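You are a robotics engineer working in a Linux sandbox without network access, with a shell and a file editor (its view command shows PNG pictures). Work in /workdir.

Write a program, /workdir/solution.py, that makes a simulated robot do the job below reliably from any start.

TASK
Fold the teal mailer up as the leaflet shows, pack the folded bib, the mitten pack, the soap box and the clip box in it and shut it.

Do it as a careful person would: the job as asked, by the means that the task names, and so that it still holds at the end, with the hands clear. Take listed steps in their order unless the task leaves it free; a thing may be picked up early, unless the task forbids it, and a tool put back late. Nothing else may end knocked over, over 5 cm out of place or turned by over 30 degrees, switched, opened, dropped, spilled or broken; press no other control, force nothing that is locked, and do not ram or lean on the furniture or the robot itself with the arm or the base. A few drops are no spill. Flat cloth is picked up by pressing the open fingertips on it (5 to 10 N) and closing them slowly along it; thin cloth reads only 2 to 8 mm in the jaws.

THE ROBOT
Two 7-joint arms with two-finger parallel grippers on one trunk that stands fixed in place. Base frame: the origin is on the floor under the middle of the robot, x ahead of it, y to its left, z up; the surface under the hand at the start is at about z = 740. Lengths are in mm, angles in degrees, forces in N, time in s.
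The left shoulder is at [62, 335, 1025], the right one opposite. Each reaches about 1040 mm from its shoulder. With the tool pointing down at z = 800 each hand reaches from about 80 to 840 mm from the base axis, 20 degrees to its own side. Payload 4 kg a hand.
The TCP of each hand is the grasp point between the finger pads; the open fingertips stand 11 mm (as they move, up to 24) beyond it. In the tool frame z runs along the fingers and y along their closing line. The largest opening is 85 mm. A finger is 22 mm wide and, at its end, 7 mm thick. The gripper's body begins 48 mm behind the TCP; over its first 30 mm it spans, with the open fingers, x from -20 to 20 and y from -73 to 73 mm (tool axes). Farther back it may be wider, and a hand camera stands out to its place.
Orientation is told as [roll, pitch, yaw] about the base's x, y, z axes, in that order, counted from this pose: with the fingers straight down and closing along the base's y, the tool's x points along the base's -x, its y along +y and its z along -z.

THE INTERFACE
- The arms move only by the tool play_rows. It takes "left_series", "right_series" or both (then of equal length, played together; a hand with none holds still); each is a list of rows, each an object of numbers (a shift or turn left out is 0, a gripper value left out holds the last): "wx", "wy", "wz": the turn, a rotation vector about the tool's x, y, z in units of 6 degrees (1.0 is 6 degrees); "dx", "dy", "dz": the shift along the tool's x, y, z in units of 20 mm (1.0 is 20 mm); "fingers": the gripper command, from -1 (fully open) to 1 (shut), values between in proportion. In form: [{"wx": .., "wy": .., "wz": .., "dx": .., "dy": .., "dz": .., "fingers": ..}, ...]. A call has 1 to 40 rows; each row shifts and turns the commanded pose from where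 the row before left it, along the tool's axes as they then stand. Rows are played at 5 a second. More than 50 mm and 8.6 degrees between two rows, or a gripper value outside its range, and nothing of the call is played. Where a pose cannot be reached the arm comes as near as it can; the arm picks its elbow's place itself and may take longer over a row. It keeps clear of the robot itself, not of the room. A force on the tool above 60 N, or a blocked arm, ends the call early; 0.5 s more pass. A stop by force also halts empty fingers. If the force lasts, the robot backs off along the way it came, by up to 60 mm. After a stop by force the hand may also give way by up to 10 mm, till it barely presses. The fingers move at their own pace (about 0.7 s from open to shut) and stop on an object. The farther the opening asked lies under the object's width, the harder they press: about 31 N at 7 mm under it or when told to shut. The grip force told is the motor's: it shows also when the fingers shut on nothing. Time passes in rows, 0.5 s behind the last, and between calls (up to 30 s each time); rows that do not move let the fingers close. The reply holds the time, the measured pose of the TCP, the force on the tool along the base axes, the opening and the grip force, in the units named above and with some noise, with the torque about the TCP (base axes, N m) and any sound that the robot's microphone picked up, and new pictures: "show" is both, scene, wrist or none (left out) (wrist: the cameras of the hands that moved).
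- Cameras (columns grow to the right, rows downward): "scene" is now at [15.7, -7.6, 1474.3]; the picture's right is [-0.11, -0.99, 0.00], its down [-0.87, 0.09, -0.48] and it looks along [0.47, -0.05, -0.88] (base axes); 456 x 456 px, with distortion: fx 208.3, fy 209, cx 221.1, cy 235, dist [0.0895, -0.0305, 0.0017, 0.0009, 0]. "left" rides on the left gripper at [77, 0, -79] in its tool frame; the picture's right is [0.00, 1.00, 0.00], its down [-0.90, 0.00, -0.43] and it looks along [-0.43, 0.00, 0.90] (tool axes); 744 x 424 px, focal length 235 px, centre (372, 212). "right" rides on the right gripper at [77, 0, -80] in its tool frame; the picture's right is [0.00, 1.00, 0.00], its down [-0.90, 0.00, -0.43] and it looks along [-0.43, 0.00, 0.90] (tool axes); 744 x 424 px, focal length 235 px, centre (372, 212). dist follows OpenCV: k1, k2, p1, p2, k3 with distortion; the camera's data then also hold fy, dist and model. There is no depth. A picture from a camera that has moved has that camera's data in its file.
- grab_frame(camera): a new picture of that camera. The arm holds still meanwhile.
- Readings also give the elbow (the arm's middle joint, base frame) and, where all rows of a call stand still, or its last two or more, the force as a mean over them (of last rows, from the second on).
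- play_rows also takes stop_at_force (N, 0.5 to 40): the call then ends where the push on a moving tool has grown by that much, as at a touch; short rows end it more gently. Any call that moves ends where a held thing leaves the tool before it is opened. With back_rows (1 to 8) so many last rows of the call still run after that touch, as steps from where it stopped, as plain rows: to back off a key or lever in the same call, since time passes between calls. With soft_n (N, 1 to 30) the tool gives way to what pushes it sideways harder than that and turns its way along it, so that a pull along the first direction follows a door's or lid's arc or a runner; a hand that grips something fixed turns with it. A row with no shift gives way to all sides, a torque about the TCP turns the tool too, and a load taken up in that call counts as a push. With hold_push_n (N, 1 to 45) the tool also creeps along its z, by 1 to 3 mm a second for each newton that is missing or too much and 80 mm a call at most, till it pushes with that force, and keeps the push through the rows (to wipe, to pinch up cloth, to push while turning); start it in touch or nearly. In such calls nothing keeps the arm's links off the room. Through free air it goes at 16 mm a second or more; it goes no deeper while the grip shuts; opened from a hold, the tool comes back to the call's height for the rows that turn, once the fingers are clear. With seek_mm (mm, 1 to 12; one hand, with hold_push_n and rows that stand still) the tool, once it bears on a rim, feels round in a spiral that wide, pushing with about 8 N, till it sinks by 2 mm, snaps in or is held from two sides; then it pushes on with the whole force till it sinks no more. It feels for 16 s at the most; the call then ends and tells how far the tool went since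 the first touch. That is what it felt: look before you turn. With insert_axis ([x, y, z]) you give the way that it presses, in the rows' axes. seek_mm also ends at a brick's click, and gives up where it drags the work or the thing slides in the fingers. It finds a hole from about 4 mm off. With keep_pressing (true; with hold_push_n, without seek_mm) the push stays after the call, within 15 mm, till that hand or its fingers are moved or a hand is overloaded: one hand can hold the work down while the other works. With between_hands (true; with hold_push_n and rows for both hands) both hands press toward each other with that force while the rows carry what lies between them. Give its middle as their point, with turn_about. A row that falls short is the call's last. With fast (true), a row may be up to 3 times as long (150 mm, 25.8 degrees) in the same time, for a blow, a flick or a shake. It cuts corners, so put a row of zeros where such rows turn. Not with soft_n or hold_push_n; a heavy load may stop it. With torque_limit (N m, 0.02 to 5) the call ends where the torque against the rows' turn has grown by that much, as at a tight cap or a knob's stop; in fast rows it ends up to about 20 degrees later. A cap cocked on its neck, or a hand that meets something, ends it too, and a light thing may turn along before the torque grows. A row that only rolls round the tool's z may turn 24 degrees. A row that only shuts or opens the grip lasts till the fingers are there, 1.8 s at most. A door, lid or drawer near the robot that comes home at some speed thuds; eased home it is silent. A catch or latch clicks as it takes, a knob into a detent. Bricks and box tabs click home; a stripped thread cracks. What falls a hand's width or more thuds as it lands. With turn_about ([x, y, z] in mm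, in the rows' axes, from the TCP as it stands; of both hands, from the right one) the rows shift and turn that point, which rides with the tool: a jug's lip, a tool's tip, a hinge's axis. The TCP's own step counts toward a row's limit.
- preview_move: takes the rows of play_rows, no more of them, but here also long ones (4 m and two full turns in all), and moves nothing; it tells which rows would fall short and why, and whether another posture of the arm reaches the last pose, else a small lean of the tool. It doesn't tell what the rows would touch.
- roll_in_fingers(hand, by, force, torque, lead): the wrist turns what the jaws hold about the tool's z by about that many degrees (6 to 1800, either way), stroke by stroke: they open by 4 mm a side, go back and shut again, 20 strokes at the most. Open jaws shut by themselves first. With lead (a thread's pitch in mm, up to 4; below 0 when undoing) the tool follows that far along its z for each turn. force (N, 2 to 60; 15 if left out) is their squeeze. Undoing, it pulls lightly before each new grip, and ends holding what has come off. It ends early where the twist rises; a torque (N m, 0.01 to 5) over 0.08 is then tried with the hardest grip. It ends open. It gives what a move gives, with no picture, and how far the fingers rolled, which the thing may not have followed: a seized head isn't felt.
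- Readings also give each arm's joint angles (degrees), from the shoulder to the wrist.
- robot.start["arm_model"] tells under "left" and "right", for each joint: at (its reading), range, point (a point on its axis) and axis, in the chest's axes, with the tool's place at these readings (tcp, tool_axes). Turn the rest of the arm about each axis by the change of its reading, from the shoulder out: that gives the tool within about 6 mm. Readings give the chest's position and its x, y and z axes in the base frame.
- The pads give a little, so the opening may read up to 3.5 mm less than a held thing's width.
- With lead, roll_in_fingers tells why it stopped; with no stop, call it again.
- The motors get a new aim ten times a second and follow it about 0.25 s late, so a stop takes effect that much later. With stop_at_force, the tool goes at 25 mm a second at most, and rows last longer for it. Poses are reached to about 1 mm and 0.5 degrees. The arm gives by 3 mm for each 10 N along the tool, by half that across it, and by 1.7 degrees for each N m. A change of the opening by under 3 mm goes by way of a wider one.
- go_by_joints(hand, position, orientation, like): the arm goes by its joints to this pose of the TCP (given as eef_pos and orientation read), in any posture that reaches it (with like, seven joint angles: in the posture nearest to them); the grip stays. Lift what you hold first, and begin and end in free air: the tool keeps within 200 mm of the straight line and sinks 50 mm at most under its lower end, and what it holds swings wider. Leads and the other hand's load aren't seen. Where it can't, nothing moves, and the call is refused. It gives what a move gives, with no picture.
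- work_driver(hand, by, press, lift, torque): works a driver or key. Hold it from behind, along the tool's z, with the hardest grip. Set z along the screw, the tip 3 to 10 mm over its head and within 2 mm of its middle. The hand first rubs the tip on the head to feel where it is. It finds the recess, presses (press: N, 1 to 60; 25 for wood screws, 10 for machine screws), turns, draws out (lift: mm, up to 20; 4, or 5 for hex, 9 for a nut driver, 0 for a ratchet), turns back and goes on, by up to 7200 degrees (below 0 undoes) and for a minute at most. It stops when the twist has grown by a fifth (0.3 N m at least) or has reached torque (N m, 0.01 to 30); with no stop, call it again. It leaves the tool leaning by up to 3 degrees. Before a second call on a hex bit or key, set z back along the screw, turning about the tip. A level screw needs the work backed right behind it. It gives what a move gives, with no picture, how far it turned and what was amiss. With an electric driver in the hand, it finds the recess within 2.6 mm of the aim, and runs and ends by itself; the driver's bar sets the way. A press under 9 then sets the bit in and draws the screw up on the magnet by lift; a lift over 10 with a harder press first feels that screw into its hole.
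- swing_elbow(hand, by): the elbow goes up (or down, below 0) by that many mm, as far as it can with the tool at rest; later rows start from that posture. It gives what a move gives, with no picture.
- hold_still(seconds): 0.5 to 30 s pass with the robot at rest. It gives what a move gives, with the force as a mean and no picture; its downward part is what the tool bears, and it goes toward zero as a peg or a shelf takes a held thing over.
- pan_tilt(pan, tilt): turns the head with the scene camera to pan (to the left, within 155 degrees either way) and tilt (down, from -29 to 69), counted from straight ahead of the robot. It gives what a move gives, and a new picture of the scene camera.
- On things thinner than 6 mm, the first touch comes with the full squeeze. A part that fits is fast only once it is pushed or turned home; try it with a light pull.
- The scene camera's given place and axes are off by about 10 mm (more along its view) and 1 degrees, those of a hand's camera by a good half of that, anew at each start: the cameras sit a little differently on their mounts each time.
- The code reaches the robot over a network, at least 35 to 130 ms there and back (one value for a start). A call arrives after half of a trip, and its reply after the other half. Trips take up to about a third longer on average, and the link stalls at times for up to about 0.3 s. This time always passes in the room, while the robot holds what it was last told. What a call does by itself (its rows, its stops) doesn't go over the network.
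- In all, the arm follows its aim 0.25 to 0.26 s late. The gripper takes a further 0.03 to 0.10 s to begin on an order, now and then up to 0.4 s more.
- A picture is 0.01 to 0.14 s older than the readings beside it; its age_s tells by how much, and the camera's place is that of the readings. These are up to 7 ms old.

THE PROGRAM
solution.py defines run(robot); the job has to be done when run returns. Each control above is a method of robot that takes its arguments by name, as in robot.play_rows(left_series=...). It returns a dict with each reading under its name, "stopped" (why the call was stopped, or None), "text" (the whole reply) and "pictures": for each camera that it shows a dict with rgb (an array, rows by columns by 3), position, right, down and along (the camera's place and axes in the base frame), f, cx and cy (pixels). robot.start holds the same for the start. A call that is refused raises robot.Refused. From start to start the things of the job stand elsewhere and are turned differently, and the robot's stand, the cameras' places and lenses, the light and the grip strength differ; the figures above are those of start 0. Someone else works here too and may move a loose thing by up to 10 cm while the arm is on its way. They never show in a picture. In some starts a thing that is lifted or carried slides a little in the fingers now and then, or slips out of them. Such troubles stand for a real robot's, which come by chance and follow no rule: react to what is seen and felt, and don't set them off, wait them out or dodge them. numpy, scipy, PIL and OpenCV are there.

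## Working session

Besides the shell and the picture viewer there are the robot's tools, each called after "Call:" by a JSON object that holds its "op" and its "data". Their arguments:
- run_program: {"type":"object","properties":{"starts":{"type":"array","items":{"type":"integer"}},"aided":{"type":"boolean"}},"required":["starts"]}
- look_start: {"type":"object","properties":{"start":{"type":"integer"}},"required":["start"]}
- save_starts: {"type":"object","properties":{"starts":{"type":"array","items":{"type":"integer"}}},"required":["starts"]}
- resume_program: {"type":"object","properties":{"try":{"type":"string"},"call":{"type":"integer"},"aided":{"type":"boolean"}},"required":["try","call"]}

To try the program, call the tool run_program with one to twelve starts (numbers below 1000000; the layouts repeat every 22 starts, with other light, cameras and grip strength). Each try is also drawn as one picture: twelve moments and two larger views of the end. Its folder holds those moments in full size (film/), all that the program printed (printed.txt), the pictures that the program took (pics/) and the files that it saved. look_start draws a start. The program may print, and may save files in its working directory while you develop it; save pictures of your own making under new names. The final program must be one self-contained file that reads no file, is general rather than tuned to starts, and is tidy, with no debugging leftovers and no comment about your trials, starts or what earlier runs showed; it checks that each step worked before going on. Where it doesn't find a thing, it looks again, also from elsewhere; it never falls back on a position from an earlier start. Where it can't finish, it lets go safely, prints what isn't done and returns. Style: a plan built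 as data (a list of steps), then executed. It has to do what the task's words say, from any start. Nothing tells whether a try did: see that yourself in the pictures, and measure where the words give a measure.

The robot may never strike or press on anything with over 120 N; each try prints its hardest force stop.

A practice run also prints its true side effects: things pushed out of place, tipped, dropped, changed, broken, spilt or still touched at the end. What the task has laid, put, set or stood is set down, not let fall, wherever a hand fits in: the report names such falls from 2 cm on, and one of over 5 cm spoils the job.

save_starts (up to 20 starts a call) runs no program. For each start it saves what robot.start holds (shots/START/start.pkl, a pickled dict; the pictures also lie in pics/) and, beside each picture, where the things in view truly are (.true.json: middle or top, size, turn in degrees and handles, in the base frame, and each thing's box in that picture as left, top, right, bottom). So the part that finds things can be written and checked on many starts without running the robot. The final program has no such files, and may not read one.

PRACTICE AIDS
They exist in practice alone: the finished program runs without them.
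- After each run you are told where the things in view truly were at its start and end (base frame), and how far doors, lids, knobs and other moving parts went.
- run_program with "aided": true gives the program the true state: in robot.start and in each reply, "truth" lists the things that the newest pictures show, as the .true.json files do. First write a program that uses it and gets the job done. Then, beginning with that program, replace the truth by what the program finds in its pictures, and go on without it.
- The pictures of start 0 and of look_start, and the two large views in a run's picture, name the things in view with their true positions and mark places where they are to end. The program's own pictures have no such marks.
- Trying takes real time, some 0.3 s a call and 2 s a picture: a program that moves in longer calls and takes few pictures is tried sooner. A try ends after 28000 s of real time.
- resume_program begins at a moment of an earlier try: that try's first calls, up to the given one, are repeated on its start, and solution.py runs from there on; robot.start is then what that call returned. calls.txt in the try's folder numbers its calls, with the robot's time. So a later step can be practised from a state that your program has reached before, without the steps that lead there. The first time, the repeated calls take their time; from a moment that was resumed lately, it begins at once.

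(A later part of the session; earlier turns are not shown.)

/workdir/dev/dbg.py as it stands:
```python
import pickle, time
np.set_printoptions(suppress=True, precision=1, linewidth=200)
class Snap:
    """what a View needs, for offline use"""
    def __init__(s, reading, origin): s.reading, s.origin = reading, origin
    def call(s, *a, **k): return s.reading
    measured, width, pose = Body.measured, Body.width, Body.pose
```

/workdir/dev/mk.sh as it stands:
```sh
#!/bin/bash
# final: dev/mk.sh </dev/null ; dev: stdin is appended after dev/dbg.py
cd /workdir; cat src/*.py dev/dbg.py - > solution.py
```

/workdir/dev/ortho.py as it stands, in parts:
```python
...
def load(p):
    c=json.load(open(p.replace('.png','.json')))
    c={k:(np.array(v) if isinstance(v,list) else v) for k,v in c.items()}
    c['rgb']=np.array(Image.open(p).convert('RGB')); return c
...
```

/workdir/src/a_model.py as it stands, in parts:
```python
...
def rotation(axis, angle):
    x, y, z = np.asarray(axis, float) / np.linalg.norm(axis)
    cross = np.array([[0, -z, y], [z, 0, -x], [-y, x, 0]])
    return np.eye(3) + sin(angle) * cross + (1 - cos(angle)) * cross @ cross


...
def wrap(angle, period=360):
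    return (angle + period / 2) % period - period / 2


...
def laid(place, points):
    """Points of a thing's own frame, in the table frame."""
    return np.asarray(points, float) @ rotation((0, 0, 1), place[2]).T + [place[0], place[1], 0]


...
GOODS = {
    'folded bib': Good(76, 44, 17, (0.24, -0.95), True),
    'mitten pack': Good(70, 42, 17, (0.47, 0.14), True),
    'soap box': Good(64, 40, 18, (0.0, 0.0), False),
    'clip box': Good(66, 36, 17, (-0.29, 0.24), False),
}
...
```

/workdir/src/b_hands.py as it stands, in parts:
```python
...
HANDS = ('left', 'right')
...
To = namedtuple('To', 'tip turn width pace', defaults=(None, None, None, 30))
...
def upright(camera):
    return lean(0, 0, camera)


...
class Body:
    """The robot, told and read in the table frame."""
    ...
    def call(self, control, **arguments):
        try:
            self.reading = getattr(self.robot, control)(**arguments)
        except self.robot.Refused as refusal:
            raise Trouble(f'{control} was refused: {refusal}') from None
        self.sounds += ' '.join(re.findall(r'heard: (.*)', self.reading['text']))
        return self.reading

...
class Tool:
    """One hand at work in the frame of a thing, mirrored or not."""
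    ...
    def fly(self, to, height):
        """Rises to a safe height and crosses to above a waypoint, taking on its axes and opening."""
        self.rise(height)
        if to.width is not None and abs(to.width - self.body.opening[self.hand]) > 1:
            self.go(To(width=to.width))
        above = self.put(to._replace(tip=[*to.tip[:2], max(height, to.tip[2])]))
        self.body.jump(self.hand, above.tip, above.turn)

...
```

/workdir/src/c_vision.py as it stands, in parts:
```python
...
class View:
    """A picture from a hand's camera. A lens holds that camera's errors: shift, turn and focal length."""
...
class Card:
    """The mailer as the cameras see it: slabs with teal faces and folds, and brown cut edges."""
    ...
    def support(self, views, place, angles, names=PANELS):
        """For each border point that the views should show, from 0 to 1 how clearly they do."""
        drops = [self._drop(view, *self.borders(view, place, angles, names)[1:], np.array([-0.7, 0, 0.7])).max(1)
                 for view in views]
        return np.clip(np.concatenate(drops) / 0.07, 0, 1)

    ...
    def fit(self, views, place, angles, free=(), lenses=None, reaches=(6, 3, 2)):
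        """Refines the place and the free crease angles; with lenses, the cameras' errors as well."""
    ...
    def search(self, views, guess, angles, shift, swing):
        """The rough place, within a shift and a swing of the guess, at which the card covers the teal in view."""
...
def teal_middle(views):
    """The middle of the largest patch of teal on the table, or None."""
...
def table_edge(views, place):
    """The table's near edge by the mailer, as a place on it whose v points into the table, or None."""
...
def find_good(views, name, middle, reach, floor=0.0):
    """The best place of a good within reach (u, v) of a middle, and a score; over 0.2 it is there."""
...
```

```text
truly, parts that move: teal mailer left wall top turns from 90 (shut) to 0 (open) degrees: 0 at the start, 0 to 0 on the way, 0 at the end; teal mailer left outer wall turns from 90 (shut) to 0 (open) degrees: -0 at the start, -0 to -0 on the way, -0 at the end; teal mailer left front ear turns from 90 (shut) to 0 (open) degrees: -0 at the start, -0 to -0 on the way, -0 at the end; teal mailer left inner wall turns from 90 (shut) to 0 (open) degrees: 0 at the start, 0 to 0 on the way, 0 at the end; teal mailer right inner wall turns from 90 (shut) to 0 (open) degrees: 0 at the start, 0 to 0 on the way, 0 at the end; teal mailer right wall top turns from 90 (shut) to 0 (open) degrees: 0 at the start, 0 to 0 on the way, 0 at the end; teal mailer left back ear turns from 90 (shut) to 0 (open) degrees: 0 at the start, 0 to 0 on the way, 0 at the end; teal mailer right outer wall turns from 90 (shut) to 0 (open) degrees: -0 at the start, -0 to -0 on the way, -0 at the end
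Traceback (most recent call last):
  File "solution.py", line 704, in run
    for h in HANDS: Tool(b,h,mirrored=h=='left').fly(camera_at(*spot),230)
                    ~~~~~~~~~~~~~~~~~~~~~~~~~~~~~~~~^^^^^^^^^^^^^^^^^^^^^^
  File "solution.py", line 347, in fly
    self.rise(height)
    ~~~~~~~~~^^^^^^^^
  File "solution.py", line 342, in rise
    if self.tip[2] < height - 2:
       ^^^^^^^^
  File "solution.py", line 328, in tip
    return self.flip @ seen_from(self.place, self.body.pose(self.hand)[0])
                                             ~~~~~~~~~~~~~~^^^^^^^^^^^
  File "solution.py", line 233, in pose
    position, turn = self.measured(hand)
                     ~~~~~~~~~~~~~^^^^^^
  File "solution.py", line 222, in measured
    turn = Rotation.from_euler('xyz', self.reading[hand + '_orientation'], degrees=True).as_matrix()
                                      ~~~~~~~~~~~~^^^^^^^^^^^^^^^^^^^^^^^
KeyError: 'left_orientation'

start 5: the program crashed; ended at 4 s after 4 calls; force stops 0; side effects: none; picture: runs/043_start5/film.png
truly, at the start (base frame, mm): teal mailer middle [511.0, 45.0, 741.0], turned -79.0 degrees; folded bib middle [766.0, 286.0, 748.0], turned -63.0 degrees; teal mailer inside top [515.0, 46.0, 743.0], turned -79.0 degrees; mitten pack middle [704.0, 449.0, 748.0], turned -52.0 degrees; soap box middle [754.0, -278.0, 749.0], turned 170.0 degrees; clip box middle [668.0, -199.0, 748.0], turned -65.0 degrees; teal mailer left inner wall middle [472.0, 246.0, 741.0], turned to 0.0 degrees (shut 90.0, open 0.0); teal mailer left wall top middle [478.0, 212.0, 741.0], turned to 0.0 degrees (shut 90.0, open 0.0); teal mailer left outer wall middle [485.0, 178.0, 741.0], turned to -0.0 degrees (shut 90.0, open 0.0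); teal mailer left back ear middle [576.0, 187.0, 741.0], turned to 0.0 degrees (shut 90.0, open 0.0); teal mailer left front ear middle [398.0, 152.0, 741.0], turned to -0.0 degrees (shut 90.0, open 0.0); teal mailer left lid wing middle [669.0, 194.0, 741.0], turned to 0.0 degrees (shut 90.0, open 0.0); teal mailer right front ear middle [447.0, -97.0, 741.0], turned to -0.0 degrees (shut 90.0, open 0.0); teal mailer right outer wall middle [537.0, -87.0, 741.0], turned to -0.0 degrees (shut 90.0, open 0.0); teal mailer right wall top middle [544.0, -121.0, 741.0], turned to 0.0 degrees (shut 90.0, open 0.0); teal mailer right inner wall middle [551.0, -155.0, 741.0], turned to 0.0 degrees (shut 90.0, open 0.0)
truly, at the end (base frame, mm): teal mailer middle [511.0, 45.0, 741.0], turned -79.0 degrees; folded bib middle [766.0, 286.0, 748.0], turned -63.0 degrees; teal mailer inside top [515.0, 46.0, 743.0], turned -79.0 degrees; mitten pack middle [704.0, 449.0, 748.0], turned -52.0 degrees; soap box middle [754.0, -278.0, 749.0], turned 170.0 degrees; clip box middle [668.0, -199.0, 748.0], turned -65.0 degrees; teal mailer left inner wall middle [472.0, 246.0, 741.0], turned to 0.0 degrees (shut 90.0, open 0.0); teal mailer left wall top middle [478.0, 212.0, 741.0], turned to 0.0 degrees (shut 90.0, open 0.0); teal mailer left outer wall middle [485.0, 178.0, 741.0], turned to -0.0 degrees (shut 90.0, open 0.0); teal mailer right inner wall middle [551.0, -155.0, 741.0], turned to 0.0 degrees (shut 90.0, open 0.0); teal mailer left back ear middle [576.0, 187.0, 741.0], turned to 0.0 degrees (shut 90.0, open 0.0); teal mailer left front ear middle [398.0, 152.0, 741.0], turned to -0.0 degrees (shut 90.0, open 0.0); teal mailer right wall top middle [544.0, -121.0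, 741.0], turned to 0.0 degrees (shut 90.0, open 0.0); teal mailer right front ear middle [447.0, -97.0, 741.0], turned to -0.0 degrees (shut 90.0, open 0.0); teal mailer right outer wall middle [537.0, -87.0, 741.0], turned to -0.0 degrees (shut 90.0, open 0.0); teal mailer left lid wing middle [669.0, 194.0, 741.0], turned to 0.0 degrees (shut 90.0, open 0.0)
truly, parts that move: teal mailer left inner wall turns from 90 (shut) to 0 (open) degrees: 0 at the start, 0 to 0 on the way, 0 at the end; teal mailer left wall top turns from 90 (shut) to 0 (open) degrees: 0 at the start, 0 to 0 on the way, 0 at the end; teal mailer left outer wall turns from 90 (shut) to 0 (open) degrees: -0 at the start, -0 to -0 on the way, -0 at the end; teal mailer left back ear turns from 90 (shut) to 0 (open) degrees: 0 at the start, 0 to 0 on the way, 0 at the end; teal mailer left front ear turns from 90 (shut) to 0 (open) degrees: -0 at the start, -0 to -0 on the way, -0 at the end; teal mailer left lid wing turns from 90 (shut) to 0 (open) degrees: 0 at the start, 0 to 0 on the way, 0 at the end; teal mailer right front ear turns from 90 (shut) to 0 (open) degrees: -0 at the start, -0 to -0 on the way, -0 at the end; teal mailer right outer wall turns from 90 (shut) to 0 (open) degrees: -0 at the start, -0 to -0 on the way, -0 at the end
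Traceback (most recent call last):
  File "solution.py", line 704, in run
    for h in HANDS: Tool(b,h,mirrored=h=='left').fly(camera_at(*spot),230)
                    ~~~~~~~~~~~~~~~~~~~~~~~~~~~~~~~~^^^^^^^^^^^^^^^^^^^^^^
  File "solution.py", line 347, in fly
    self.rise(height)
    ~~~~~~~~~^^^^^^^^
  File "solution.py", line 342, in rise
    if self.tip[2] < height - 2:
       ^^^^^^^^
  File "solution.py", line 328, in tip
    return self.flip @ seen_from(self.place, self.body.pose(self.hand)[0])
                                             ~~~~~~~~~~~~~~^^^^^^^^^^^
  File "solution.py", line 233, in pose
    position, turn = self.measured(hand)
                     ~~~~~~~~~~~~~^^^^^^
  File "solution.py", line 222, in measured
    turn = Rotation.from_euler('xyz', self.reading[hand + '_orientation'], degrees=True).as_matrix()
                                      ~~~~~~~~~~~~^^^^^^^^^^^^^^^^^^^^^^^
KeyError: 'left_orientation'

start 6: the program crashed; ended at 19 s after 4 calls; force stops 0; side effects: none; picture: runs/043_start6/film.png
truly, at the start (base frame, mm): teal mailer middle [534.0, 91.0, 741.0], turned -103.0 degrees; folded bib middle [658.0, 369.0, 748.0], turned 20.0 degrees; teal mailer inside top [538.0, 90.0, 743.0], turned -103.0 degrees; mitten pack middle [471.0, 342.0, 748.0], turned 138.0 degrees; soap box middle [455.0, -220.0, 749.0], turned -133.0 degrees; clip box middle [757.0, -150.0, 748.0], turned 120.0 degrees; teal mailer left inner wall middle [581.0, 290.0, 741.0], turned to 0.0 degrees (shut 90.0, open 0.0); teal mailer left wall top middle [573.0, 256.0, 741.0], turned to 0.0 degrees (shut 90.0, open 0.0); teal mailer left front ear middle [475.0, 235.0, 741.0], turned to -0.0 degrees (shut 90.0, open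 0.0); teal mailer left outer wall middle [565.0, 222.0, 741.0], turned to -0.0 degrees (shut 90.0, open 0.0); teal mailer right inner wall middle [487.0, -108.0, 741.0], turned to 0.0 degrees (shut 90.0, open 0.0); teal mailer right wall top middle [495.0, -74.0, 741.0], turned to 0.0 degrees (shut 90.0, open 0.0); teal mailer right outer wall middle [503.0, -41.0, 741.0], turned to -0.0 degrees (shut 90.0, open 0.0); teal mailer left back ear middle [651.0, 194.0, 741.0], turned to 0.0 degrees (shut 90.0, open 0.0); teal mailer right front ear middle [416.0, -12.0, 741.0], turned to -0.0 degrees (shut 90.0, open 0.0); teal mailer right back ear middle [593.0, -53.0, 741.0], turned to 0.0 degrees (shut 90.0, open 0.0)
truly, at the end (base frame, mm): teal mailer middle [534.0, 91.0, 741.0], turned -103.0 degrees; folded bib middle [658.0, 369.0, 748.0], turned 20.0 degrees; teal mailer inside top [538.0, 90.0, 743.0], turned -103.0 degrees; mitten pack middle [471.0, 342.0, 748.0], turned 138.0 degrees; soap box middle [455.0, -220.0, 749.0], turned -133.0 degrees; clip box middle [757.0, -150.0, 748.0], turned 120.0 degrees; teal mailer left front ear middle [475.0, 235.0, 741.0], turned to -0.0 degrees (shut 90.0, open 0.0); teal mailer left outer wall middle [565.0, 222.0, 741.0], turned to -0.0 degrees (shut 90.0, open 0.0); teal mailer left wall top middle [573.0, 256.0, 741.0], turned to 0.0 degrees (shut 90.0, open 0.0); teal mailer left inner wall middle [581.0, 290.0, 741.0], turned to 0.0 degrees (shut 90.0, open 0.0); teal mailer right inner wall middle [487.0, -108.0, 741.0], turned to 0.0 degrees (shut 90.0, open 0.0); teal mailer front wall middle [445.0, 112.0, 741.0], turned to 0.0 degrees (shut 90.0, open 0.0); teal mailer right wall top middle [495.0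, -74.0, 741.0], turned to 0.0 degrees (shut 90.0, open 0.0); teal mailer left back ear middle [651.0, 194.0, 741.0], turned to 0.0 degrees (shut 90.0, open 0.0); teal mailer right outer wall middle [503.0, -41.0, 741.0], turned to -0.0 degrees (shut 90.0, open 0.0); teal mailer right back ear middle [593.0, -53.0, 741.0], turned to 0.0 degrees (shut 90.0, open 0.0)
truly, parts that move: teal mailer left inner wall turns from 90 (shut) to 0 (open) degrees: 0 at the start, 0 to 0 on the way, 0 at the end; teal mailer left wall top turns from 90 (shut) to 0 (open) degrees: 0 at the start, 0 to 0 on the way, 0 at the end; teal mailer left front ear turns from 90 (shut) to 0 (open) degrees: -0 at the start, -0 to -0 on the way, -0 at the end; teal mailer left outer wall turns from 90 (shut) to 0 (open) degrees: -0 at the start, -0 to -0 on the way, -0 at the end; teal mailer right inner wall turns from 90 (shut) to 0 (open) degrees: 0 at the start, 0 to 0 on the way, 0 at the end; teal mailer right wall top turns from 90 (shut) to 0 (open) degrees: 0 at the start, 0 to 0 on the way, 0 at the end; teal mailer right outer wall turns from 90 (shut) to 0 (open) degrees: -0 at the start, -0 to -0 on the way, -0 at the end; teal mailer left back ear turns from 90 (shut) to 0 (open) degrees: 0 at the start, 0 to 0 on the way, 0 at the end
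Traceback (most recent call last):
  File "solution.py", line 704, in run
    for h in HANDS: Tool(b,h,mirrored=h=='left').fly(camera_at(*spot),230)
                    ~~~~~~~~~~~~~~~~~~~~~~~~~~~~~~~~^^^^^^^^^^^^^^^^^^^^^^
  File "solution.py", line 347, in fly
    self.rise(height)
    ~~~~~~~~~^^^^^^^^
  File "solution.py", line 342, in rise
    if self.tip[2] < height - 2:
       ^^^^^^^^
  File "solution.py", line 328, in tip
    return self.flip @ seen_from(self.place, self.body.pose(self.hand)[0])
                                             ~~~~~~~~~~~~~~^^^^^^^^^^^
  File "solution.py", line 233, in pose
    position, turn = self.measured(hand)
                     ~~~~~~~~~~~~~^^^^^^
  File "solution.py", line 222, in measured
    turn = Rotation.from_euler('xyz', self.reading[hand + '_orientation'], degrees=True).as_matrix()
                                      ~~~~~~~~~~~~^^^^^^^^^^^^^^^^^^^^^^^
KeyError: 'left_orientation'

start 7: the program crashed; ended at 5 s after 4 calls; force stops 0; side effects: none; picture: runs/043_start7/film.png
truly, at the start (base frame, mm): teal mailer middle [571.0, -49.0, 741.0], turned -113.0 degrees; folded bib middle [800.0, 93.0, 748.0], turned -18.0 degrees; teal mailer inside top [575.0, -51.0, 743.0], turned -113.0 degrees; mitten pack middle [685.0, 249.0, 748.0], turned -63.0 degrees; soap box middle [561.0, -410.0, 749.0], turned 12.0 degrees; clip box middle [728.0, -416.0, 748.0], turned 45.0 degrees; teal mailer right inner wall middle [492.0, -238.0, 741.0], turned to 0.0 degrees (shut 90.0, open 0.0); teal mailer right wall top middle [506.0, -206.0, 741.0], turned to 0.0 degrees (shut 90.0, open 0.0); teal mailer right outer wall middle [519.0, -174.0, 741.0], turned to -0.0 degrees (shut 90.0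, open 0.0); teal mailer left front ear middle [536.0, 103.0, 741.0], turned to -0.0 degrees (shut 90.0, open 0.0); teal mailer right front ear middle [439.0, -131.0, 741.0], turned to -0.0 degrees (shut 90.0, open 0.0); teal mailer front wall middle [486.0, -14.0, 741.0], turned to 0.0 degrees (shut 90.0, open 0.0); teal mailer right back ear middle [606.0, -201.0, 741.0], turned to 0.0 degrees (shut 90.0, open 0.0); teal mailer left outer wall middle [623.0, 75.0, 741.0], turned to -0.0 degrees (shut 90.0, open 0.0); teal mailer left wall top middle [637.0, 108.0, 741.0], turned to 0.0 degrees (shut 90.0, open 0.0); teal mailer left inner wall middle [650.0, 139.0, 741.0], turned to 0.0 degrees (shut 90.0, open 0.0)
truly, at the end (base frame, mm): teal mailer middle [571.0, -49.0, 741.0], turned -113.0 degrees; folded bib middle [800.0, 93.0, 748.0], turned -18.0 degrees; teal mailer inside top [575.0, -51.0, 743.0], turned -113.0 degrees; mitten pack middle [685.0, 249.0, 748.0], turned -63.0 degrees; soap box middle [561.0, -410.0, 749.0], turned 12.0 degrees; clip box middle [728.0, -416.0, 748.0], turned 45.0 degrees; teal mailer right inner wall middle [492.0, -238.0, 741.0], turned to 0.0 degrees (shut 90.0, open 0.0); teal mailer right wall top middle [506.0, -206.0, 741.0], turned to 0.0 degrees (shut 90.0, open 0.0); teal mailer right outer wall middle [519.0, -174.0, 741.0], turned to -0.0 degrees (shut 90.0, open 0.0); teal mailer right front ear middle [439.0, -131.0, 741.0], turned to -0.0 degrees (shut 90.0, open 0.0); teal mailer right back ear middle [606.0, -201.0, 741.0], turned to 0.0 degrees (shut 90.0, open 0.0); teal mailer left front ear middle [536.0, 103.0, 741.0], turned to -0.0 degrees (shut 90.0, open 0.0); teal mailer left inner wall middle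 [650.0, 139.0, 741.0], turned to 0.0 degrees (shut 90.0, open 0.0); teal mailer left wall top middle [637.0, 108.0, 741.0], turned to 0.0 degrees (shut 90.0, open 0.0); teal mailer left outer wall middle [623.0, 75.0, 741.0], turned to -0.0 degrees (shut 90.0, open 0.0); teal mailer front wall middle [486.0, -14.0, 741.0], turned to 0.0 degrees (shut 90.0, open 0.0)
truly, parts that move: teal mailer right inner wall turns from 90 (shut) to 0 (open) degrees: 0 at the start, 0 to 0 on the way, 0 at the end; teal mailer right wall top turns from 90 (shut) to 0 (open) degrees: 0 at the start, 0 to 0 on the way, 0 at the end; teal mailer right outer wall turns from 90 (shut) to 0 (open) degrees: -0 at the start, -0 to -0 on the way, -0 at the end; teal mailer left front ear turns from 90 (shut) to 0 (open) degrees: -0 at the start, -0 to -0 on the way, -0 at the end; teal mailer right front ear turns from 90 (shut) to 0 (open) degrees: -0 at the start, -0 to -0 on the way, -0 at the end; teal mailer front wall turns from 90 (shut) to 0 (open) degrees: 0 at the start, 0 to 0 on the way, 0 at the end; teal mailer right back ear turns from 90 (shut) to 0 (open) degrees: 0 at the start, 0 to 0 on the way, 0 at the end; teal mailer left outer wall turns from 90 (shut) to 0 (open) degrees: -0 at the start, -0 to -0 on the way, -0 at the end
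Traceback (most recent call last):
  File "solution.py", line 704, in run
    for h in HANDS: Tool(b,h,mirrored=h=='left').fly(camera_at(*spot),230)
                    ~~~~~~~~~~~~~~~~~~~~~~~~~~~~~~~~^^^^^^^^^^^^^^^^^^^^^^
  File "solution.py", line 347, in fly
    self.rise(height)
    ~~~~~~~~~^^^^^^^^
  File "solution.py", line 342, in rise
    if self.tip[2] < height - 2:
       ^^^^^^^^
  File "solution.py", line 328, in tip
    return self.flip @ seen_from(self.place, self.body.pose(self.hand)[0])
                                             ~~~~~~~~~~~~~~^^^^^^^^^^^
  File "solution.py", line 233, in pose
    position, turn = self.measured(hand)
                     ~~~~~~~~~~~~~^^^^^^
  File "solution.py", line 222, in measured
    turn = Rotation.from_euler('xyz', self.reading[hand + '_orientation'], degrees=True).as_matrix()
                                      ~~~~~~~~~~~~^^^^^^^^^^^^^^^^^^^^^^^
KeyError: 'left_orientation'

start 8: the program crashed; ended at 3 s after 4 calls; force stops 0; side effects: none; picture: runs/043_start8/film.png
truly, at the start (base frame, mm): teal mailer middle [610.0, -25.0, 741.0], turned -86.0 degrees; folded bib middle [503.0, 356.0, 748.0], turned -126.0 degrees; teal mailer inside top [614.0, -25.0, 743.0], turned -86.0 degrees; mitten pack middle [809.0, 231.0, 748.0], turned -75.0 degrees; soap box middle [599.0, -396.0, 749.0], turned -94.0 degrees; clip box middle [498.0, -324.0, 748.0], turned -127.0 degrees; teal mailer left inner wall middle [596.0, 179.0, 741.0], turned to 0.0 degrees (shut 90.0, open 0.0); teal mailer left front ear middle [511.0, 95.0, 741.0], turned to -0.0 degrees (shut 90.0, open 0.0); teal mailer left wall top middle [598.0, 144.0, 741.0], turned to 0.0 degrees (shut 90.0, open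 0.0); teal mailer left outer wall middle [601.0, 110.0, 741.0], turned to -0.0 degrees (shut 90.0, open 0.0); teal mailer right front ear middle [528.0, -158.0, 741.0], turned to -0.0 degrees (shut 90.0, open 0.0); teal mailer left back ear middle [692.0, 108.0, 741.0], turned to 0.0 degrees (shut 90.0, open 0.0); teal mailer front wall middle [518.0, -31.0, 741.0], turned to 0.0 degrees (shut 90.0, open 0.0); teal mailer right outer wall middle [619.0, -160.0, 741.0], turned to -0.0 degrees (shut 90.0, open 0.0); teal mailer right wall top middle [621.0, -195.0, 741.0], turned to 0.0 degrees (shut 90.0, open 0.0); teal mailer right inner wall middle [624.0, -229.0, 741.0], turned to 0.0 degrees (shut 90.0, open 0.0)
truly, at the end (base frame, mm): teal mailer middle [610.0, -25.0, 741.0], turned -86.0 degrees; folded bib middle [503.0, 356.0, 748.0], turned -126.0 degrees; teal mailer inside top [614.0, -25.0, 743.0], turned -86.0 degrees; mitten pack middle [809.0, 231.0, 748.0], turned -75.0 degrees; soap box middle [599.0, -396.0, 749.0], turned -94.0 degrees; clip box middle [498.0, -324.0, 748.0], turned -127.0 degrees; teal mailer right front ear middle [528.0, -158.0, 741.0], turned to -0.0 degrees (shut 90.0, open 0.0); teal mailer left inner wall middle [596.0, 179.0, 741.0], turned to 0.0 degrees (shut 90.0, open 0.0); teal mailer left front ear middle [511.0, 95.0, 741.0], turned to -0.0 degrees (shut 90.0, open 0.0); teal mailer right inner wall middle [624.0, -229.0, 741.0], turned to 0.0 degrees (shut 90.0, open 0.0); teal mailer right wall top middle [621.0, -195.0, 741.0], turned to 0.0 degrees (shut 90.0, open 0.0); teal mailer left wall top middle [598.0, 144.0, 741.0], turned to 0.0 degrees (shut 90.0, open 0.0); teal mailer right outer wall middle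 [619.0, -160.0, 741.0], turned to -0.0 degrees (shut 90.0, open 0.0); teal mailer left outer wall middle [601.0, 110.0, 741.0], turned to -0.0 degrees (shut 90.0, open 0.0); teal mailer front wall middle [518.0, -31.0, 741.0], turned to 0.0 degrees (shut 90.0, open 0.0); teal mailer right back ear middle [709.0, -146.0, 741.0], turned to 0.0 degrees (shut 90.0, open 0.0)
truly, parts that move: teal mailer left inner wall turns from 90 (shut) to 0 (open) degrees: 0 at the start, 0 to 0 on the way, 0 at the end; teal mailer left front ear turns from 90 (shut) to 0 (open) degrees: -0 at the start, -0 to -0 on the way, -0 at the end; teal mailer left wall top turns from 90 (shut) to 0 (open) degrees: 0 at the start, 0 to 0 on the way, 0 at the end; teal mailer left outer wall turns from 90 (shut) to 0 (open) degrees: -0 at the start, -0 to -0 on the way, -0 at the end; teal mailer right front ear turns from 90 (shut) to 0 (open) degrees: -0 at the start, -0 to -0 on the way, -0 at the end; teal mailer left back ear turns from 90 (shut) to 0 (open) degrees: 0 at the start, 0 to 0 on the way, 0 at the end; teal mailer front wall turns from 90 (shut) to 0 (open) degrees: 0 at the start, 0 to 0 on the way, 0 at the end; teal mailer right outer wall turns from 90 (shut) to 0 (open) degrees: -0 at the start, -0 to -0 on the way, -0 at the end
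Traceback (most recent call last):
  File "solution.py", line 704, in run
    for h in HANDS: Tool(b,h,mirrored=h=='left').fly(camera_at(*spot),230)
                    ~~~~~~~~~~~~~~~~~~~~~~~~~~~~~~~~^^^^^^^^^^^^^^^^^^^^^^
  File "solution.py", line 347, in fly
    self.rise(height)
    ~~~~~~~~~^^^^^^^^
  File "solution.py", line 342, in rise
    if self.tip[2] < height - 2:
       ^^^^^^^^
  File "solution.py", line 328, in tip
    return self.flip @ seen_from(self.place, self.body.pose(self.hand)[0])
                                             ~~~~~~~~~~~~~~^^^^^^^^^^^
  File "solution.py", line 233, in pose
    position, turn = self.measured(hand)
                     ~~~~~~~~~~~~~^^^^^^
  File "solution.py", line 222, in measured
    turn = Rotation.from_euler('xyz', self.reading[hand + '_orientation'], degrees=True).as_matrix()
                                      ~~~~~~~~~~~~^^^^^^^^^^^^^^^^^^^^^^^
KeyError: 'left_orientation'

start 9: the program crashed; ended at 5 s after 4 calls; force stops 0; side effects: none; picture: runs/043_start9/film.png
truly, at the start (base frame, mm): teal mailer middle [572.0, 102.0, 741.0], turned -76.0 degrees; folded bib middle [653.0, 400.0, 748.0], turned 82.0 degrees; teal mailer inside top [576.0, 103.0, 743.0], turned -76.0 degrees; mitten pack middle [759.0, 367.0, 748.0], turned -27.0 degrees; soap box middle [555.0, -213.0, 749.0], turned -55.0 degrees; clip box middle [758.0, -184.0, 748.0], turned 172.0 degrees; teal mailer right front ear middle [516.0, -43.0, 741.0], turned to -0.0 degrees (shut 90.0, open 0.0); teal mailer right wall top middle [615.0, -62.0, 741.0], turned to 0.0 degrees (shut 90.0, open 0.0); teal mailer right inner wall middle [623.0, -95.0, 741.0], turned to 0.0 degrees (shut 90.0, open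 0.0); teal mailer right outer wall middle [606.0, -28.0, 741.0], turned to -0.0 degrees (shut 90.0, open 0.0); teal mailer left inner wall middle [521.0, 300.0, 741.0], turned to 0.0 degrees (shut 90.0, open 0.0); teal mailer left wall top middle [530.0, 267.0, 741.0], turned to 0.0 degrees (shut 90.0, open 0.0); teal mailer left front ear middle [453.0, 203.0, 741.0], turned to -0.0 degrees (shut 90.0, open 0.0); teal mailer left outer wall middle [539.0, 233.0, 741.0], turned to -0.0 degrees (shut 90.0, open 0.0); teal mailer front wall middle [484.0, 79.0, 741.0], turned to 0.0 degrees (shut 90.0, open 0.0); teal mailer right back ear middle [692.0, 2.0, 741.0], turned to 0.0 degrees (shut 90.0, open 0.0)
truly, at the end (base frame, mm): teal mailer middle [572.0, 102.0, 741.0], turned -76.0 degrees; folded bib middle [653.0, 400.0, 748.0], turned 82.0 degrees; teal mailer inside top [576.0, 103.0, 743.0], turned -76.0 degrees; mitten pack middle [759.0, 367.0, 748.0], turned -27.0 degrees; soap box middle [555.0, -213.0, 749.0], turned -55.0 degrees; clip box middle [758.0, -184.0, 748.0], turned 172.0 degrees; teal mailer left front ear middle [453.0, 203.0, 741.0], turned to -0.0 degrees (shut 90.0, open 0.0); teal mailer left outer wall middle [539.0, 233.0, 741.0], turned to -0.0 degrees (shut 90.0, open 0.0); teal mailer left wall top middle [530.0, 267.0, 741.0], turned to 0.0 degrees (shut 90.0, open 0.0); teal mailer left inner wall middle [521.0, 300.0, 741.0], turned to 0.0 degrees (shut 90.0, open 0.0); teal mailer front wall middle [484.0, 79.0, 741.0], turned to 0.0 degrees (shut 90.0, open 0.0); teal mailer left back ear middle [629.0, 248.0, 741.0], turned to 0.0 degrees (shut 90.0, open 0.0); teal mailer right front ear middle [516.0, -43.0, 741.0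], turned to -0.0 degrees (shut 90.0, open 0.0); teal mailer right inner wall middle [623.0, -95.0, 741.0], turned to 0.0 degrees (shut 90.0, open 0.0); teal mailer back wall middle [662.0, 125.0, 741.0], turned to -0.0 degrees (shut 90.0, open 0.0); teal mailer right wall top middle [615.0, -62.0, 741.0], turned to 0.0 degrees (shut 90.0, open 0.0)
truly, parts that move: teal mailer right front ear turns from 90 (shut) to 0 (open) degrees: -0 at the start, -0 to -0 on the way, -0 at the end; teal mailer right wall top turns from 90 (shut) to 0 (open) degrees: 0 at the start, 0 to 0 on the way, 0 at the end; teal mailer right inner wall turns from 90 (shut) to 0 (open) degrees: 0 at the start, 0 to 0 on the way, 0 at the end; teal mailer right outer wall turns from 90 (shut) to 0 (open) degrees: -0 at the start, -0 to -0 on the way, -0 at the end; teal mailer left inner wall turns from 90 (shut) to 0 (open) degrees: 0 at the start, 0 to 0 on the way, 0 at the end; teal mailer left wall top turns from 90 (shut) to 0 (open) degrees: 0 at the start, 0 to 0 on the way, 0 at the end; teal mailer left front ear turns from 90 (shut) to 0 (open) degrees: -0 at the start, -0 to -0 on the way, -0 at the end; teal mailer left outer wall turns from 90 (shut) to 0 (open) degrees: -0 at the start, -0 to -0 on the way, -0 at the end
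Traceback (most recent call last):
  File "solution.py", line 704, in run
    for h in HANDS: Tool(b,h,mirrored=h=='left').fly(camera_at(*spot),230)
                    ~~~~~~~~~~~~~~~~~~~~~~~~~~~~~~~~^^^^^^^^^^^^^^^^^^^^^^
  File "solution.py", line 347, in fly
    self.rise(height)
    ~~~~~~~~~^^^^^^^^
  File "solution.py", line 342, in rise
    if self.tip[2] < height - 2:
       ^^^^^^^^
  File "solution.py", line 328, in tip
    return self.flip @ seen_from(self.place, self.body.pose(self.hand)[0])
                                             ~~~~~~~~~~~~~~^^^^^^^^^^^
  File "solution.py", line 233, in pose
    position, turn = self.measured(hand)
                     ~~~~~~~~~~~~~^^^^^^
  File "solution.py", line 222, in measured
    turn = Rotation.from_euler('xyz', self.reading[hand + '_orientation'], degrees=True).as_matrix()
                                      ~~~~~~~~~~~~^^^^^^^^^^^^^^^^^^^^^^^
KeyError: 'left_orientation'

start 10: the program crashed; ended at 3 s after 4 calls; force stops 0; side effects: none; picture: runs/043_start10/film.png
truly, at the start (base frame, mm): teal mailer middle [591.0, -21.0, 741.0], turned -81.0 degrees; folded bib middle [596.0, 281.0, 748.0], turned 155.0 degrees; teal mailer inside top [595.0, -21.0, 743.0], turned -81.0 degrees; mitten pack middle [490.0, 304.0, 748.0], turned 153.0 degrees; soap box middle [655.0, -479.0, 749.0], turned 62.0 degrees; clip box middle [655.0, -354.0, 748.0], turned 122.0 degrees; teal mailer left wall top middle [565.0, 146.0, 741.0], turned to 0.0 degrees (shut 90.0, open 0.0); teal mailer left inner wall middle [560.0, 180.0, 741.0], turned to 0.0 degrees (shut 90.0, open 0.0); teal mailer left outer wall middle [570.0, 112.0, 741.0], turned to -0.0 degrees (shut 90.0, open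 0.0); teal mailer left front ear middle [482.0, 90.0, 741.0], turned to -0.0 degrees (shut 90.0, open 0.0); teal mailer left back ear middle [661.0, 118.0, 741.0], turned to 0.0 degrees (shut 90.0, open 0.0); teal mailer front wall middle [501.0, -36.0, 741.0], turned to 0.0 degrees (shut 90.0, open 0.0); teal mailer back wall middle [682.0, -7.0, 741.0], turned to -0.0 degrees (shut 90.0, open 0.0); teal mailer right front ear middle [521.0, -161.0, 741.0], turned to -0.0 degrees (shut 90.0, open 0.0); teal mailer left lid wing middle [755.0, 121.0, 741.0], turned to 0.0 degrees (shut 90.0, open 0.0); teal mailer right outer wall middle [612.0, -155.0, 741.0], turned to -0.0 degrees (shut 90.0, open 0.0)
truly, at the end (base frame, mm): teal mailer middle [591.0, -21.0, 741.0], turned -81.0 degrees; folded bib middle [596.0, 281.0, 748.0], turned 155.0 degrees; teal mailer inside top [595.0, -21.0, 743.0], turned -81.0 degrees; mitten pack middle [490.0, 304.0, 748.0], turned 153.0 degrees; soap box middle [655.0, -479.0, 749.0], turned 62.0 degrees; clip box middle [655.0, -354.0, 748.0], turned 122.0 degrees; teal mailer right front ear middle [521.0, -161.0, 741.0], turned to -0.0 degrees (shut 90.0, open 0.0); teal mailer left inner wall middle [560.0, 180.0, 741.0], turned to 0.0 degrees (shut 90.0, open 0.0); teal mailer left wall top middle [565.0, 146.0, 741.0], turned to 0.0 degrees (shut 90.0, open 0.0); teal mailer left front ear middle [482.0, 90.0, 741.0], turned to -0.0 degrees (shut 90.0, open 0.0); teal mailer right inner wall middle [623.0, -223.0, 741.0], turned to 0.0 degrees (shut 90.0, open 0.0); teal mailer right wall top middle [618.0, -189.0, 741.0], turned to 0.0 degrees (shut 90.0, open 0.0); teal mailer left outer wall middle [570.0, 112.0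, 741.0], turned to -0.0 degrees (shut 90.0, open 0.0); teal mailer right outer wall middle [612.0, -155.0, 741.0], turned to -0.0 degrees (shut 90.0, open 0.0); teal mailer front wall middle [501.0, -36.0, 741.0], turned to 0.0 degrees (shut 90.0, open 0.0); teal mailer left back ear middle [661.0, 118.0, 741.0], turned to 0.0 degrees (shut 90.0, open 0.0)
truly, parts that move: teal mailer left wall top turns from 90 (shut) to 0 (open) degrees: 0 at the start, 0 to 0 on the way, 0 at the end; teal mailer left inner wall turns from 90 (shut) to 0 (open) degrees: 0 at the start, 0 to 0 on the way, 0 at the end; teal mailer left outer wall turns from 90 (shut) to 0 (open) degrees: -0 at the start, -0 to -0 on the way, -0 at the end; teal mailer left front ear turns from 90 (shut) to 0 (open) degrees: -0 at the start, -0 to -0 on the way, -0 at the end; teal mailer left back ear turns from 90 (shut) to 0 (open) degrees: 0 at the start, 0 to 0 on the way, 0 at the end; teal mailer front wall turns from 90 (shut) to 0 (open) degrees: 0 at the start, 0 to 0 on the way, 0 at the end; teal mailer back wall turns from 90 (shut) to 0 (open) degrees: -0 at the start, -0 to -0 on the way, -0 at the end; teal mailer right front ear turns from 90 (shut) to 0 (open) degrees: -0 at the start, -0 to -0 on the way, -0 at the end
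Traceback (most recent call last):
  File "solution.py", line 704, in run
    for h in HANDS: Tool(b,h,mirrored=h=='left').fly(camera_at(*spot),230)
                    ~~~~~~~~~~~~~~~~~~~~~~~~~~~~~~~~^^^^^^^^^^^^^^^^^^^^^^
  File "solution.py", line 347, in fly
    self.rise(height)
    ~~~~~~~~~^^^^^^^^
  File "solution.py", line 342, in rise
    if self.tip[2] < height - 2:
       ^^^^^^^^
  File "solution.py", line 328, in tip
    return self.flip @ seen_from(self.place, self.body.pose(self.hand)[0])
                                             ~~~~~~~~~~~~~~^^^^^^^^^^^
  File "solution.py", line 233, in pose
    position, turn = self.measured(hand)
                     ~~~~~~~~~~~~~^^^^^^
  File "solution.py", line 222, in measured
    turn = Rotation.from_euler('xyz', self.reading[hand + '_orientation'], degrees=True).as_matrix()
                                      ~~~~~~~~~~~~^^^^^^^^^^^^^^^^^^^^^^^
KeyError: 'left_orientation'
```

```bash
cd /workdir; python - <<'E'
import re
p='src/b_hands.py'; s=open(p).read()
s=s.replace("""            self.reading = getattr(self.robot, control)(**arguments)
""","""            self.reading = {**self.reading, 'stopped': None, **getattr(self.robot, control)(**arguments)}
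""")
open(p,'w').write(s)
E
cat > /tmp/run.py <<'E'
def camera_at(u,v,z,camera,tilt):
    turn=upright(camera)@rotation((0,1,0),tilt)
    return To(np.array([u,v,z])-turn@[77,0,-90],turn,85)
def run(robot):
    b=Body(robot); out=[]
    def snap(h,tag):
        r=b.call('grab_frame',camera=h); out.append((h,tag,r))
    t0=time.time()
    for tag,spot in (('near',(230,400,400,270,0)),('far',(230,600,380,270,0))):
        for h in HANDS: Tool(b,h,mirrored=h=='left').fly(camera_at(*spot),230)
        for h in HANDS: snap(h,tag)
    pickle.dump(out,open('views.pkl','wb')); print(time.time()-t0,b.reading['time_s'])
E
dev/mk.sh < /tmp/run.py
```

```text
(no output)
```

Call:
{"op": "run_program", "data": {"starts": [7]}}

```text
start 7: the program ran to its end; ended at 12 s after 8 calls; force stops 0; side effects: none; picture: runs/044_start7/film.png
truly, at the start (base frame, mm): teal mailer middle [571.0, -49.0, 741.0], turned -113.0 degrees; folded bib middle [800.0, 93.0, 748.0], turned -18.0 degrees; teal mailer inside top [575.0, -51.0, 743.0], turned -113.0 degrees; mitten pack middle [685.0, 249.0, 748.0], turned -63.0 degrees; soap box middle [561.0, -410.0, 749.0], turned 12.0 degrees; clip box middle [728.0, -416.0, 748.0], turned 45.0 degrees; teal mailer right inner wall middle [492.0, -238.0, 741.0], turned to 0.0 degrees (shut 90.0, open 0.0); teal mailer right wall top middle [506.0, -206.0, 741.0], turned to 0.0 degrees (shut 90.0, open 0.0); teal mailer right outer wall middle [519.0, -174.0, 741.0], turned to -0.0 degrees (shut 90.0, open 0.0); teal mailer left front ear middle [536.0, 103.0, 741.0], turned to -0.0 degrees (shut 90.0, open 0.0); teal mailer right front ear middle [439.0, -131.0, 741.0], turned to -0.0 degrees (shut 90.0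, open 0.0); teal mailer front wall middle [486.0, -14.0, 741.0], turned to 0.0 degrees (shut 90.0, open 0.0); teal mailer right back ear middle [606.0, -201.0, 741.0], turned to 0.0 degrees (shut 90.0, open 0.0); teal mailer left outer wall middle [623.0, 75.0, 741.0], turned to -0.0 degrees (shut 90.0, open 0.0); teal mailer left wall top middle [637.0, 108.0, 741.0], turned to 0.0 degrees (shut 90.0, open 0.0); teal mailer left inner wall middle [650.0, 139.0, 741.0], turned to 0.0 degrees (shut 90.0, open 0.0)
truly, at the end (base frame, mm): teal mailer middle [571.0, -49.0, 741.0], turned -113.0 degrees; folded bib middle [800.0, 93.0, 748.0], turned -18.0 degrees; teal mailer inside top [575.0, -51.0, 743.0], turned -113.0 degrees; mitten pack middle [685.0, 249.0, 748.0], turned -63.0 degrees; soap box middle [561.0, -410.0, 749.0], turned 12.0 degrees; clip box middle [728.0, -416.0, 748.0], turned 45.0 degrees; teal mailer right lid wing middle [696.0, -226.0, 741.0], turned to 0.0 degrees (shut 90.0, open 0.0); teal mailer right back ear middle [606.0, -201.0, 741.0], turned to 0.0 degrees (shut 90.0, open 0.0); teal mailer left inner wall middle [650.0, 139.0, 741.0], turned to 0.0 degrees (shut 90.0, open 0.0); teal mailer lid middle [740.0, -120.0, 741.0], turned to -0.0 degrees (shut 90.0, open 0.0); teal mailer left wall top middle [637.0, 108.0, 741.0], turned to 0.0 degrees (shut 90.0, open 0.0); teal mailer back wall middle [656.0, -85.0, 741.0], turned to -0.0 degrees (shut 90.0, open 0.0); teal mailer tuck flap middle [820.0, -153.0, 741.0], turned to -0.0 degrees (shut 90.0, open 0.0); teal mailer left outer wall middle [623.0, 75.0, 741.0], turned to -0.0 degrees (shut 90.0, open 0.0); teal mailer right outer wall middle [519.0, -174.0, 741.0],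 turned to -0.0 degrees (shut 90.0, open 0.0); teal mailer right wall top middle [506.0, -206.0, 741.0], turned to 0.0 degrees (shut 90.0, open 0.0)
truly, parts that move: teal mailer right inner wall turns from 90 (shut) to 0 (open) degrees: 0 at the start, 0 to 0 on the way, 0 at the end; teal mailer right wall top turns from 90 (shut) to 0 (open) degrees: 0 at the start, 0 to 0 on the way, 0 at the end; teal mailer right outer wall turns from 90 (shut) to 0 (open) degrees: -0 at the start, -0 to -0 on the way, -0 at the end; teal mailer left front ear turns from 90 (shut) to 0 (open) degrees: -0 at the start, -0 to -0 on the way, -0 at the end; teal mailer right front ear turns from 90 (shut) to 0 (open) degrees: -0 at the start, -0 to -0 on the way, -0 at the end; teal mailer front wall turns from 90 (shut) to 0 (open) degrees: 0 at the start, 0 to 0 on the way, 0 at the end; teal mailer right back ear turns from 90 (shut) to 0 (open) degrees: 0 at the start, 0 to 0 on the way, 0 at the end; teal mailer left outer wall turns from 90 (shut) to 0 (open) degrees: -0 at the start, -0 to -0 on the way, -0 at the end
13.960614204406738 11.3
```

```bash
cd /workdir; ls runs/044_start7 runs/044_start7/*/ | head -40; python - <<'E'
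import pickle, numpy as np
from PIL import Image
V=pickle.load(open('runs/044_start7/views.pkl','rb')) if __import__('os').path.exists('runs/044_start7/views.pkl') else pickle.load(open('runs/044_start7/files/views.pkl','rb'))
ims=[np.asarray(r['pictures'][h]['rgb']) for h,t,r in V]
Image.fromarray(np.vstack([np.hstack(ims[:2]),np.hstack(ims[2:])]).astype('u1')).save('pics/a.png')
E
```

```text
runs/044_start7:
calls.txt
film
film.png
pics
printed.txt
solution.py
views.pkl

runs/044_start7/film/:
00_0s.png
01_0s.png
02_5s.png
03_5s.png
04_5s.png
05_5s.png
06_11s.png
07_11s.png
08_11s.png
09_11s.png
10_12s.png
11_12s.png

runs/044_start7/pics/:
000_left.json
000_left.png
000_right.json
000_right.png
000_scene.json
000_scene.png
003_left.json
003_left.png
005_right.json
005_right.png
009_left.json
009_left.png
010_right.json
010_right.png
```

View /workdir/pics/a.png

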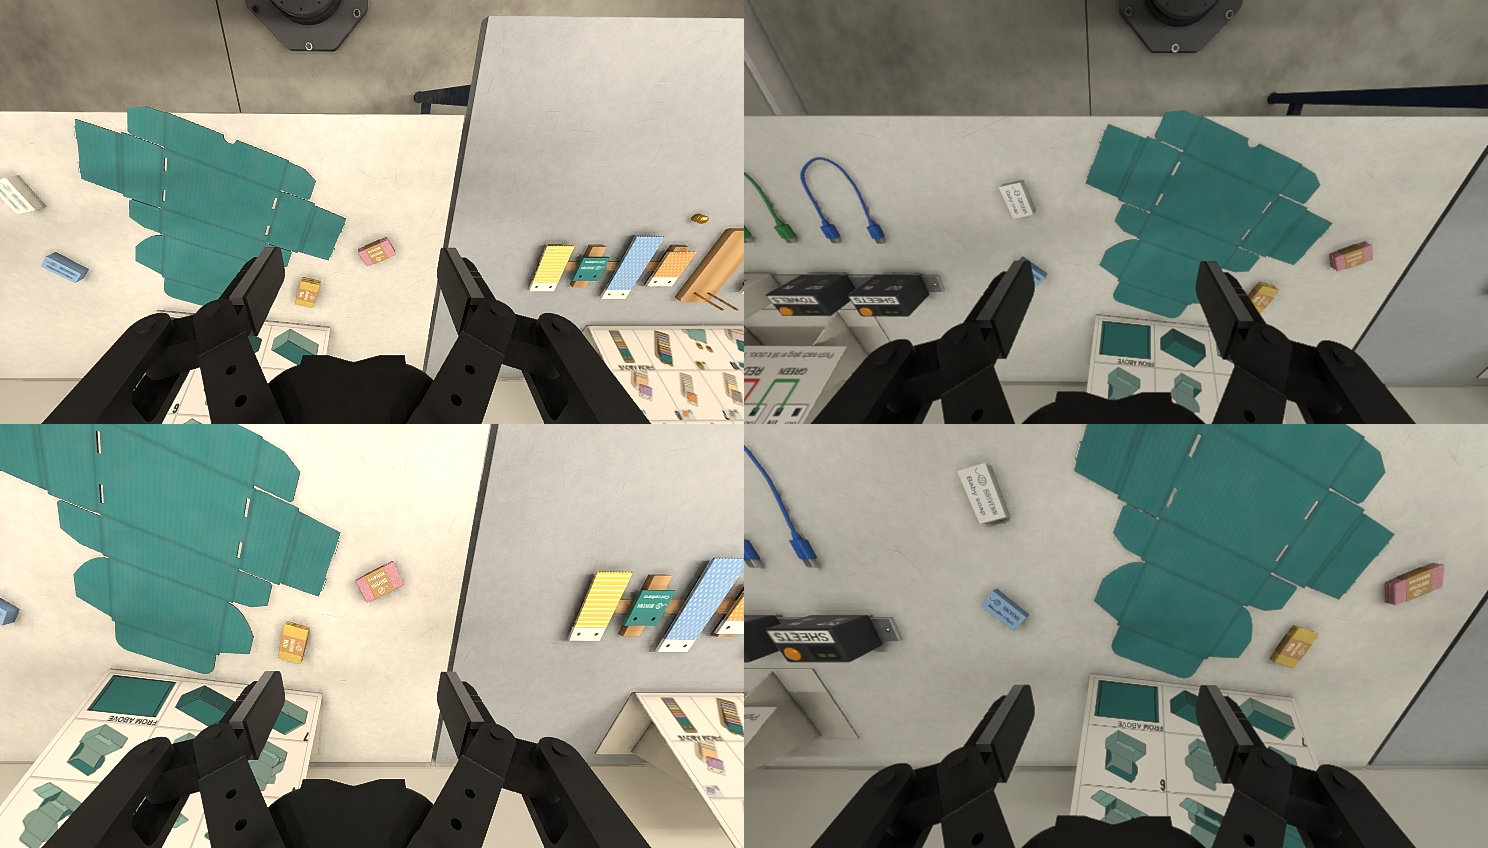

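```bash
cd /workdir; cat > dev/off.py <<'E'
import glob, json, sys, time
for f in sorted(glob.glob('/workdir/src/*.py')): exec(open(f).read())
exec(open('/workdir/dev/dbg.py').read())
from PIL import Image
def truth(start):
    T={}
    for f in glob.glob(f'/workdir/shots/{start%22}/pics/*.true.json'):
        d=json.load(open(f)); d=d['things'] if isinstance(d,dict) and 'things' in d else d
        for t in d: T[t['name']]=t
    return T
def tplace(t):
    c=t.get('centre') or t.get('middle'); return np.array([-c[1],c[0],wrap(t['yaw']+90)])
def load(run,name='views.pkl',lenses=None):
    lenses=lenses or {h:np.zeros(7) for h in HANDS}
    return [View(Snap(r,np.array([0,0,740.])),h,lenses) for h,t,r in pickle.load(open(glob.glob(f'/workdir/runs/{run}*/{name}')[0],'rb'))],lenses
E
cat > /tmp/t.py <<'E'
exec(open('/workdir/dev/off.py').read())
V,L=load('044'); T=truth(7); card=Card()
t0=time.time(); m=teal_middle(V); print(m,time.time()-t0)
best=[]
for a in range(0,360,30):
    g=np.r_[laid((*m[:2],a),[0,-70,0])[:2],a]
    t0=time.time(); p=card.search(V,g,{},32,15); s=card.support(V,p,{}).mean(); best.append((s,*p)); print(a,p,s,time.time()-t0)
p=np.array(max(best)[1:]); t0=time.time()
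p,_=card.fit(V,p,{},reaches=(8,4)); print(p,card.support(V,p,{}).mean(),time.time()-t0)
p,_=card.fit(V,p,{},lenses=L); print(p,card.support(V,p,{}).mean(),L,time.time()-t0,tplace(T['teal mailer']))
t0=time.time();print(table_edge(V,p),time.time()-t0)
for n in GOODS:
    t0=time.time(); print(n,find_good(V,n,(0,640),np.array([600,280])),tplace(T[n]),time.time()-t0)
E
python /tmp/t.py
```

```text
[ 74.2 627.7   2.7] 0.04546713829040527
0 [ 50.2 569.7 -23. ] 0.63712084 0.7893390655517578
30 [113.2 563.    7. ] 0.16958602 0.7673101425170898
60 [130.8 612.7  83. ] 0.16214369 0.7700695991516113
90 [132.2 619.7  90. ] 0.15441112 0.7614643573760986
120 [126.8 630.7  97. ] 0.16131413 0.779170036315918
150 [117.2 680.3 127. ] 0.14563826 0.7762763500213623
180 [  50.2  697.7 -159. ] 0.16561759 0.7730176448822021
210 [  39.2  676.3 -148.5] 0.14969666 0.7746124267578125
240 [  37.6  662.7 -141. ] 0.13475916 0.5668110847473145
270 [  32.2  631.7 -113. ] 0.12555005 0.44911861419677734
300 [ 25.6 576.7 -37. ] 0.13201375 0.4590263366699219
330 [ 51.2 571.  -22.5] 0.7053066 0.4614133834838867
[ 49.7 574.8 -22.8] 0.7112292 0.7518460750579834
[ 48.7 572.6 -22.7] 0.9855914 {'left': array([  6.7,   2. , -18. ,  -0.5,   0.4,  -0.4,   0.8]), 'right': array([ 1.3,  2.1, -0.4,  0.2, -0.2, -0.1, -2.1])} 2.9786696434020996 [ 49. 571. -23.]
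[ 48.7 420.6   0. ] 1.9952583312988281
folded bib (array([-96.4, 796.1,  71. ]), np.float64(0.2079760730266571)) [-93. 800.  72.] 1.1000816822052002
mitten pack (array([-249.4,  684.9,   26.7]), np.float64(0.3174918591976166)) [-249.  685.   27.] 1.0698912143707275
soap box (array([410.6, 561.6, 102.2]), np.float64(0.6382068991661072)) [410. 561. 102.] 3.898550271987915
clip box (array([414.5, 726.7, 135.8]), np.float64(0.5047020316123962)) [416. 728. 135.] 1.156087875366211
```

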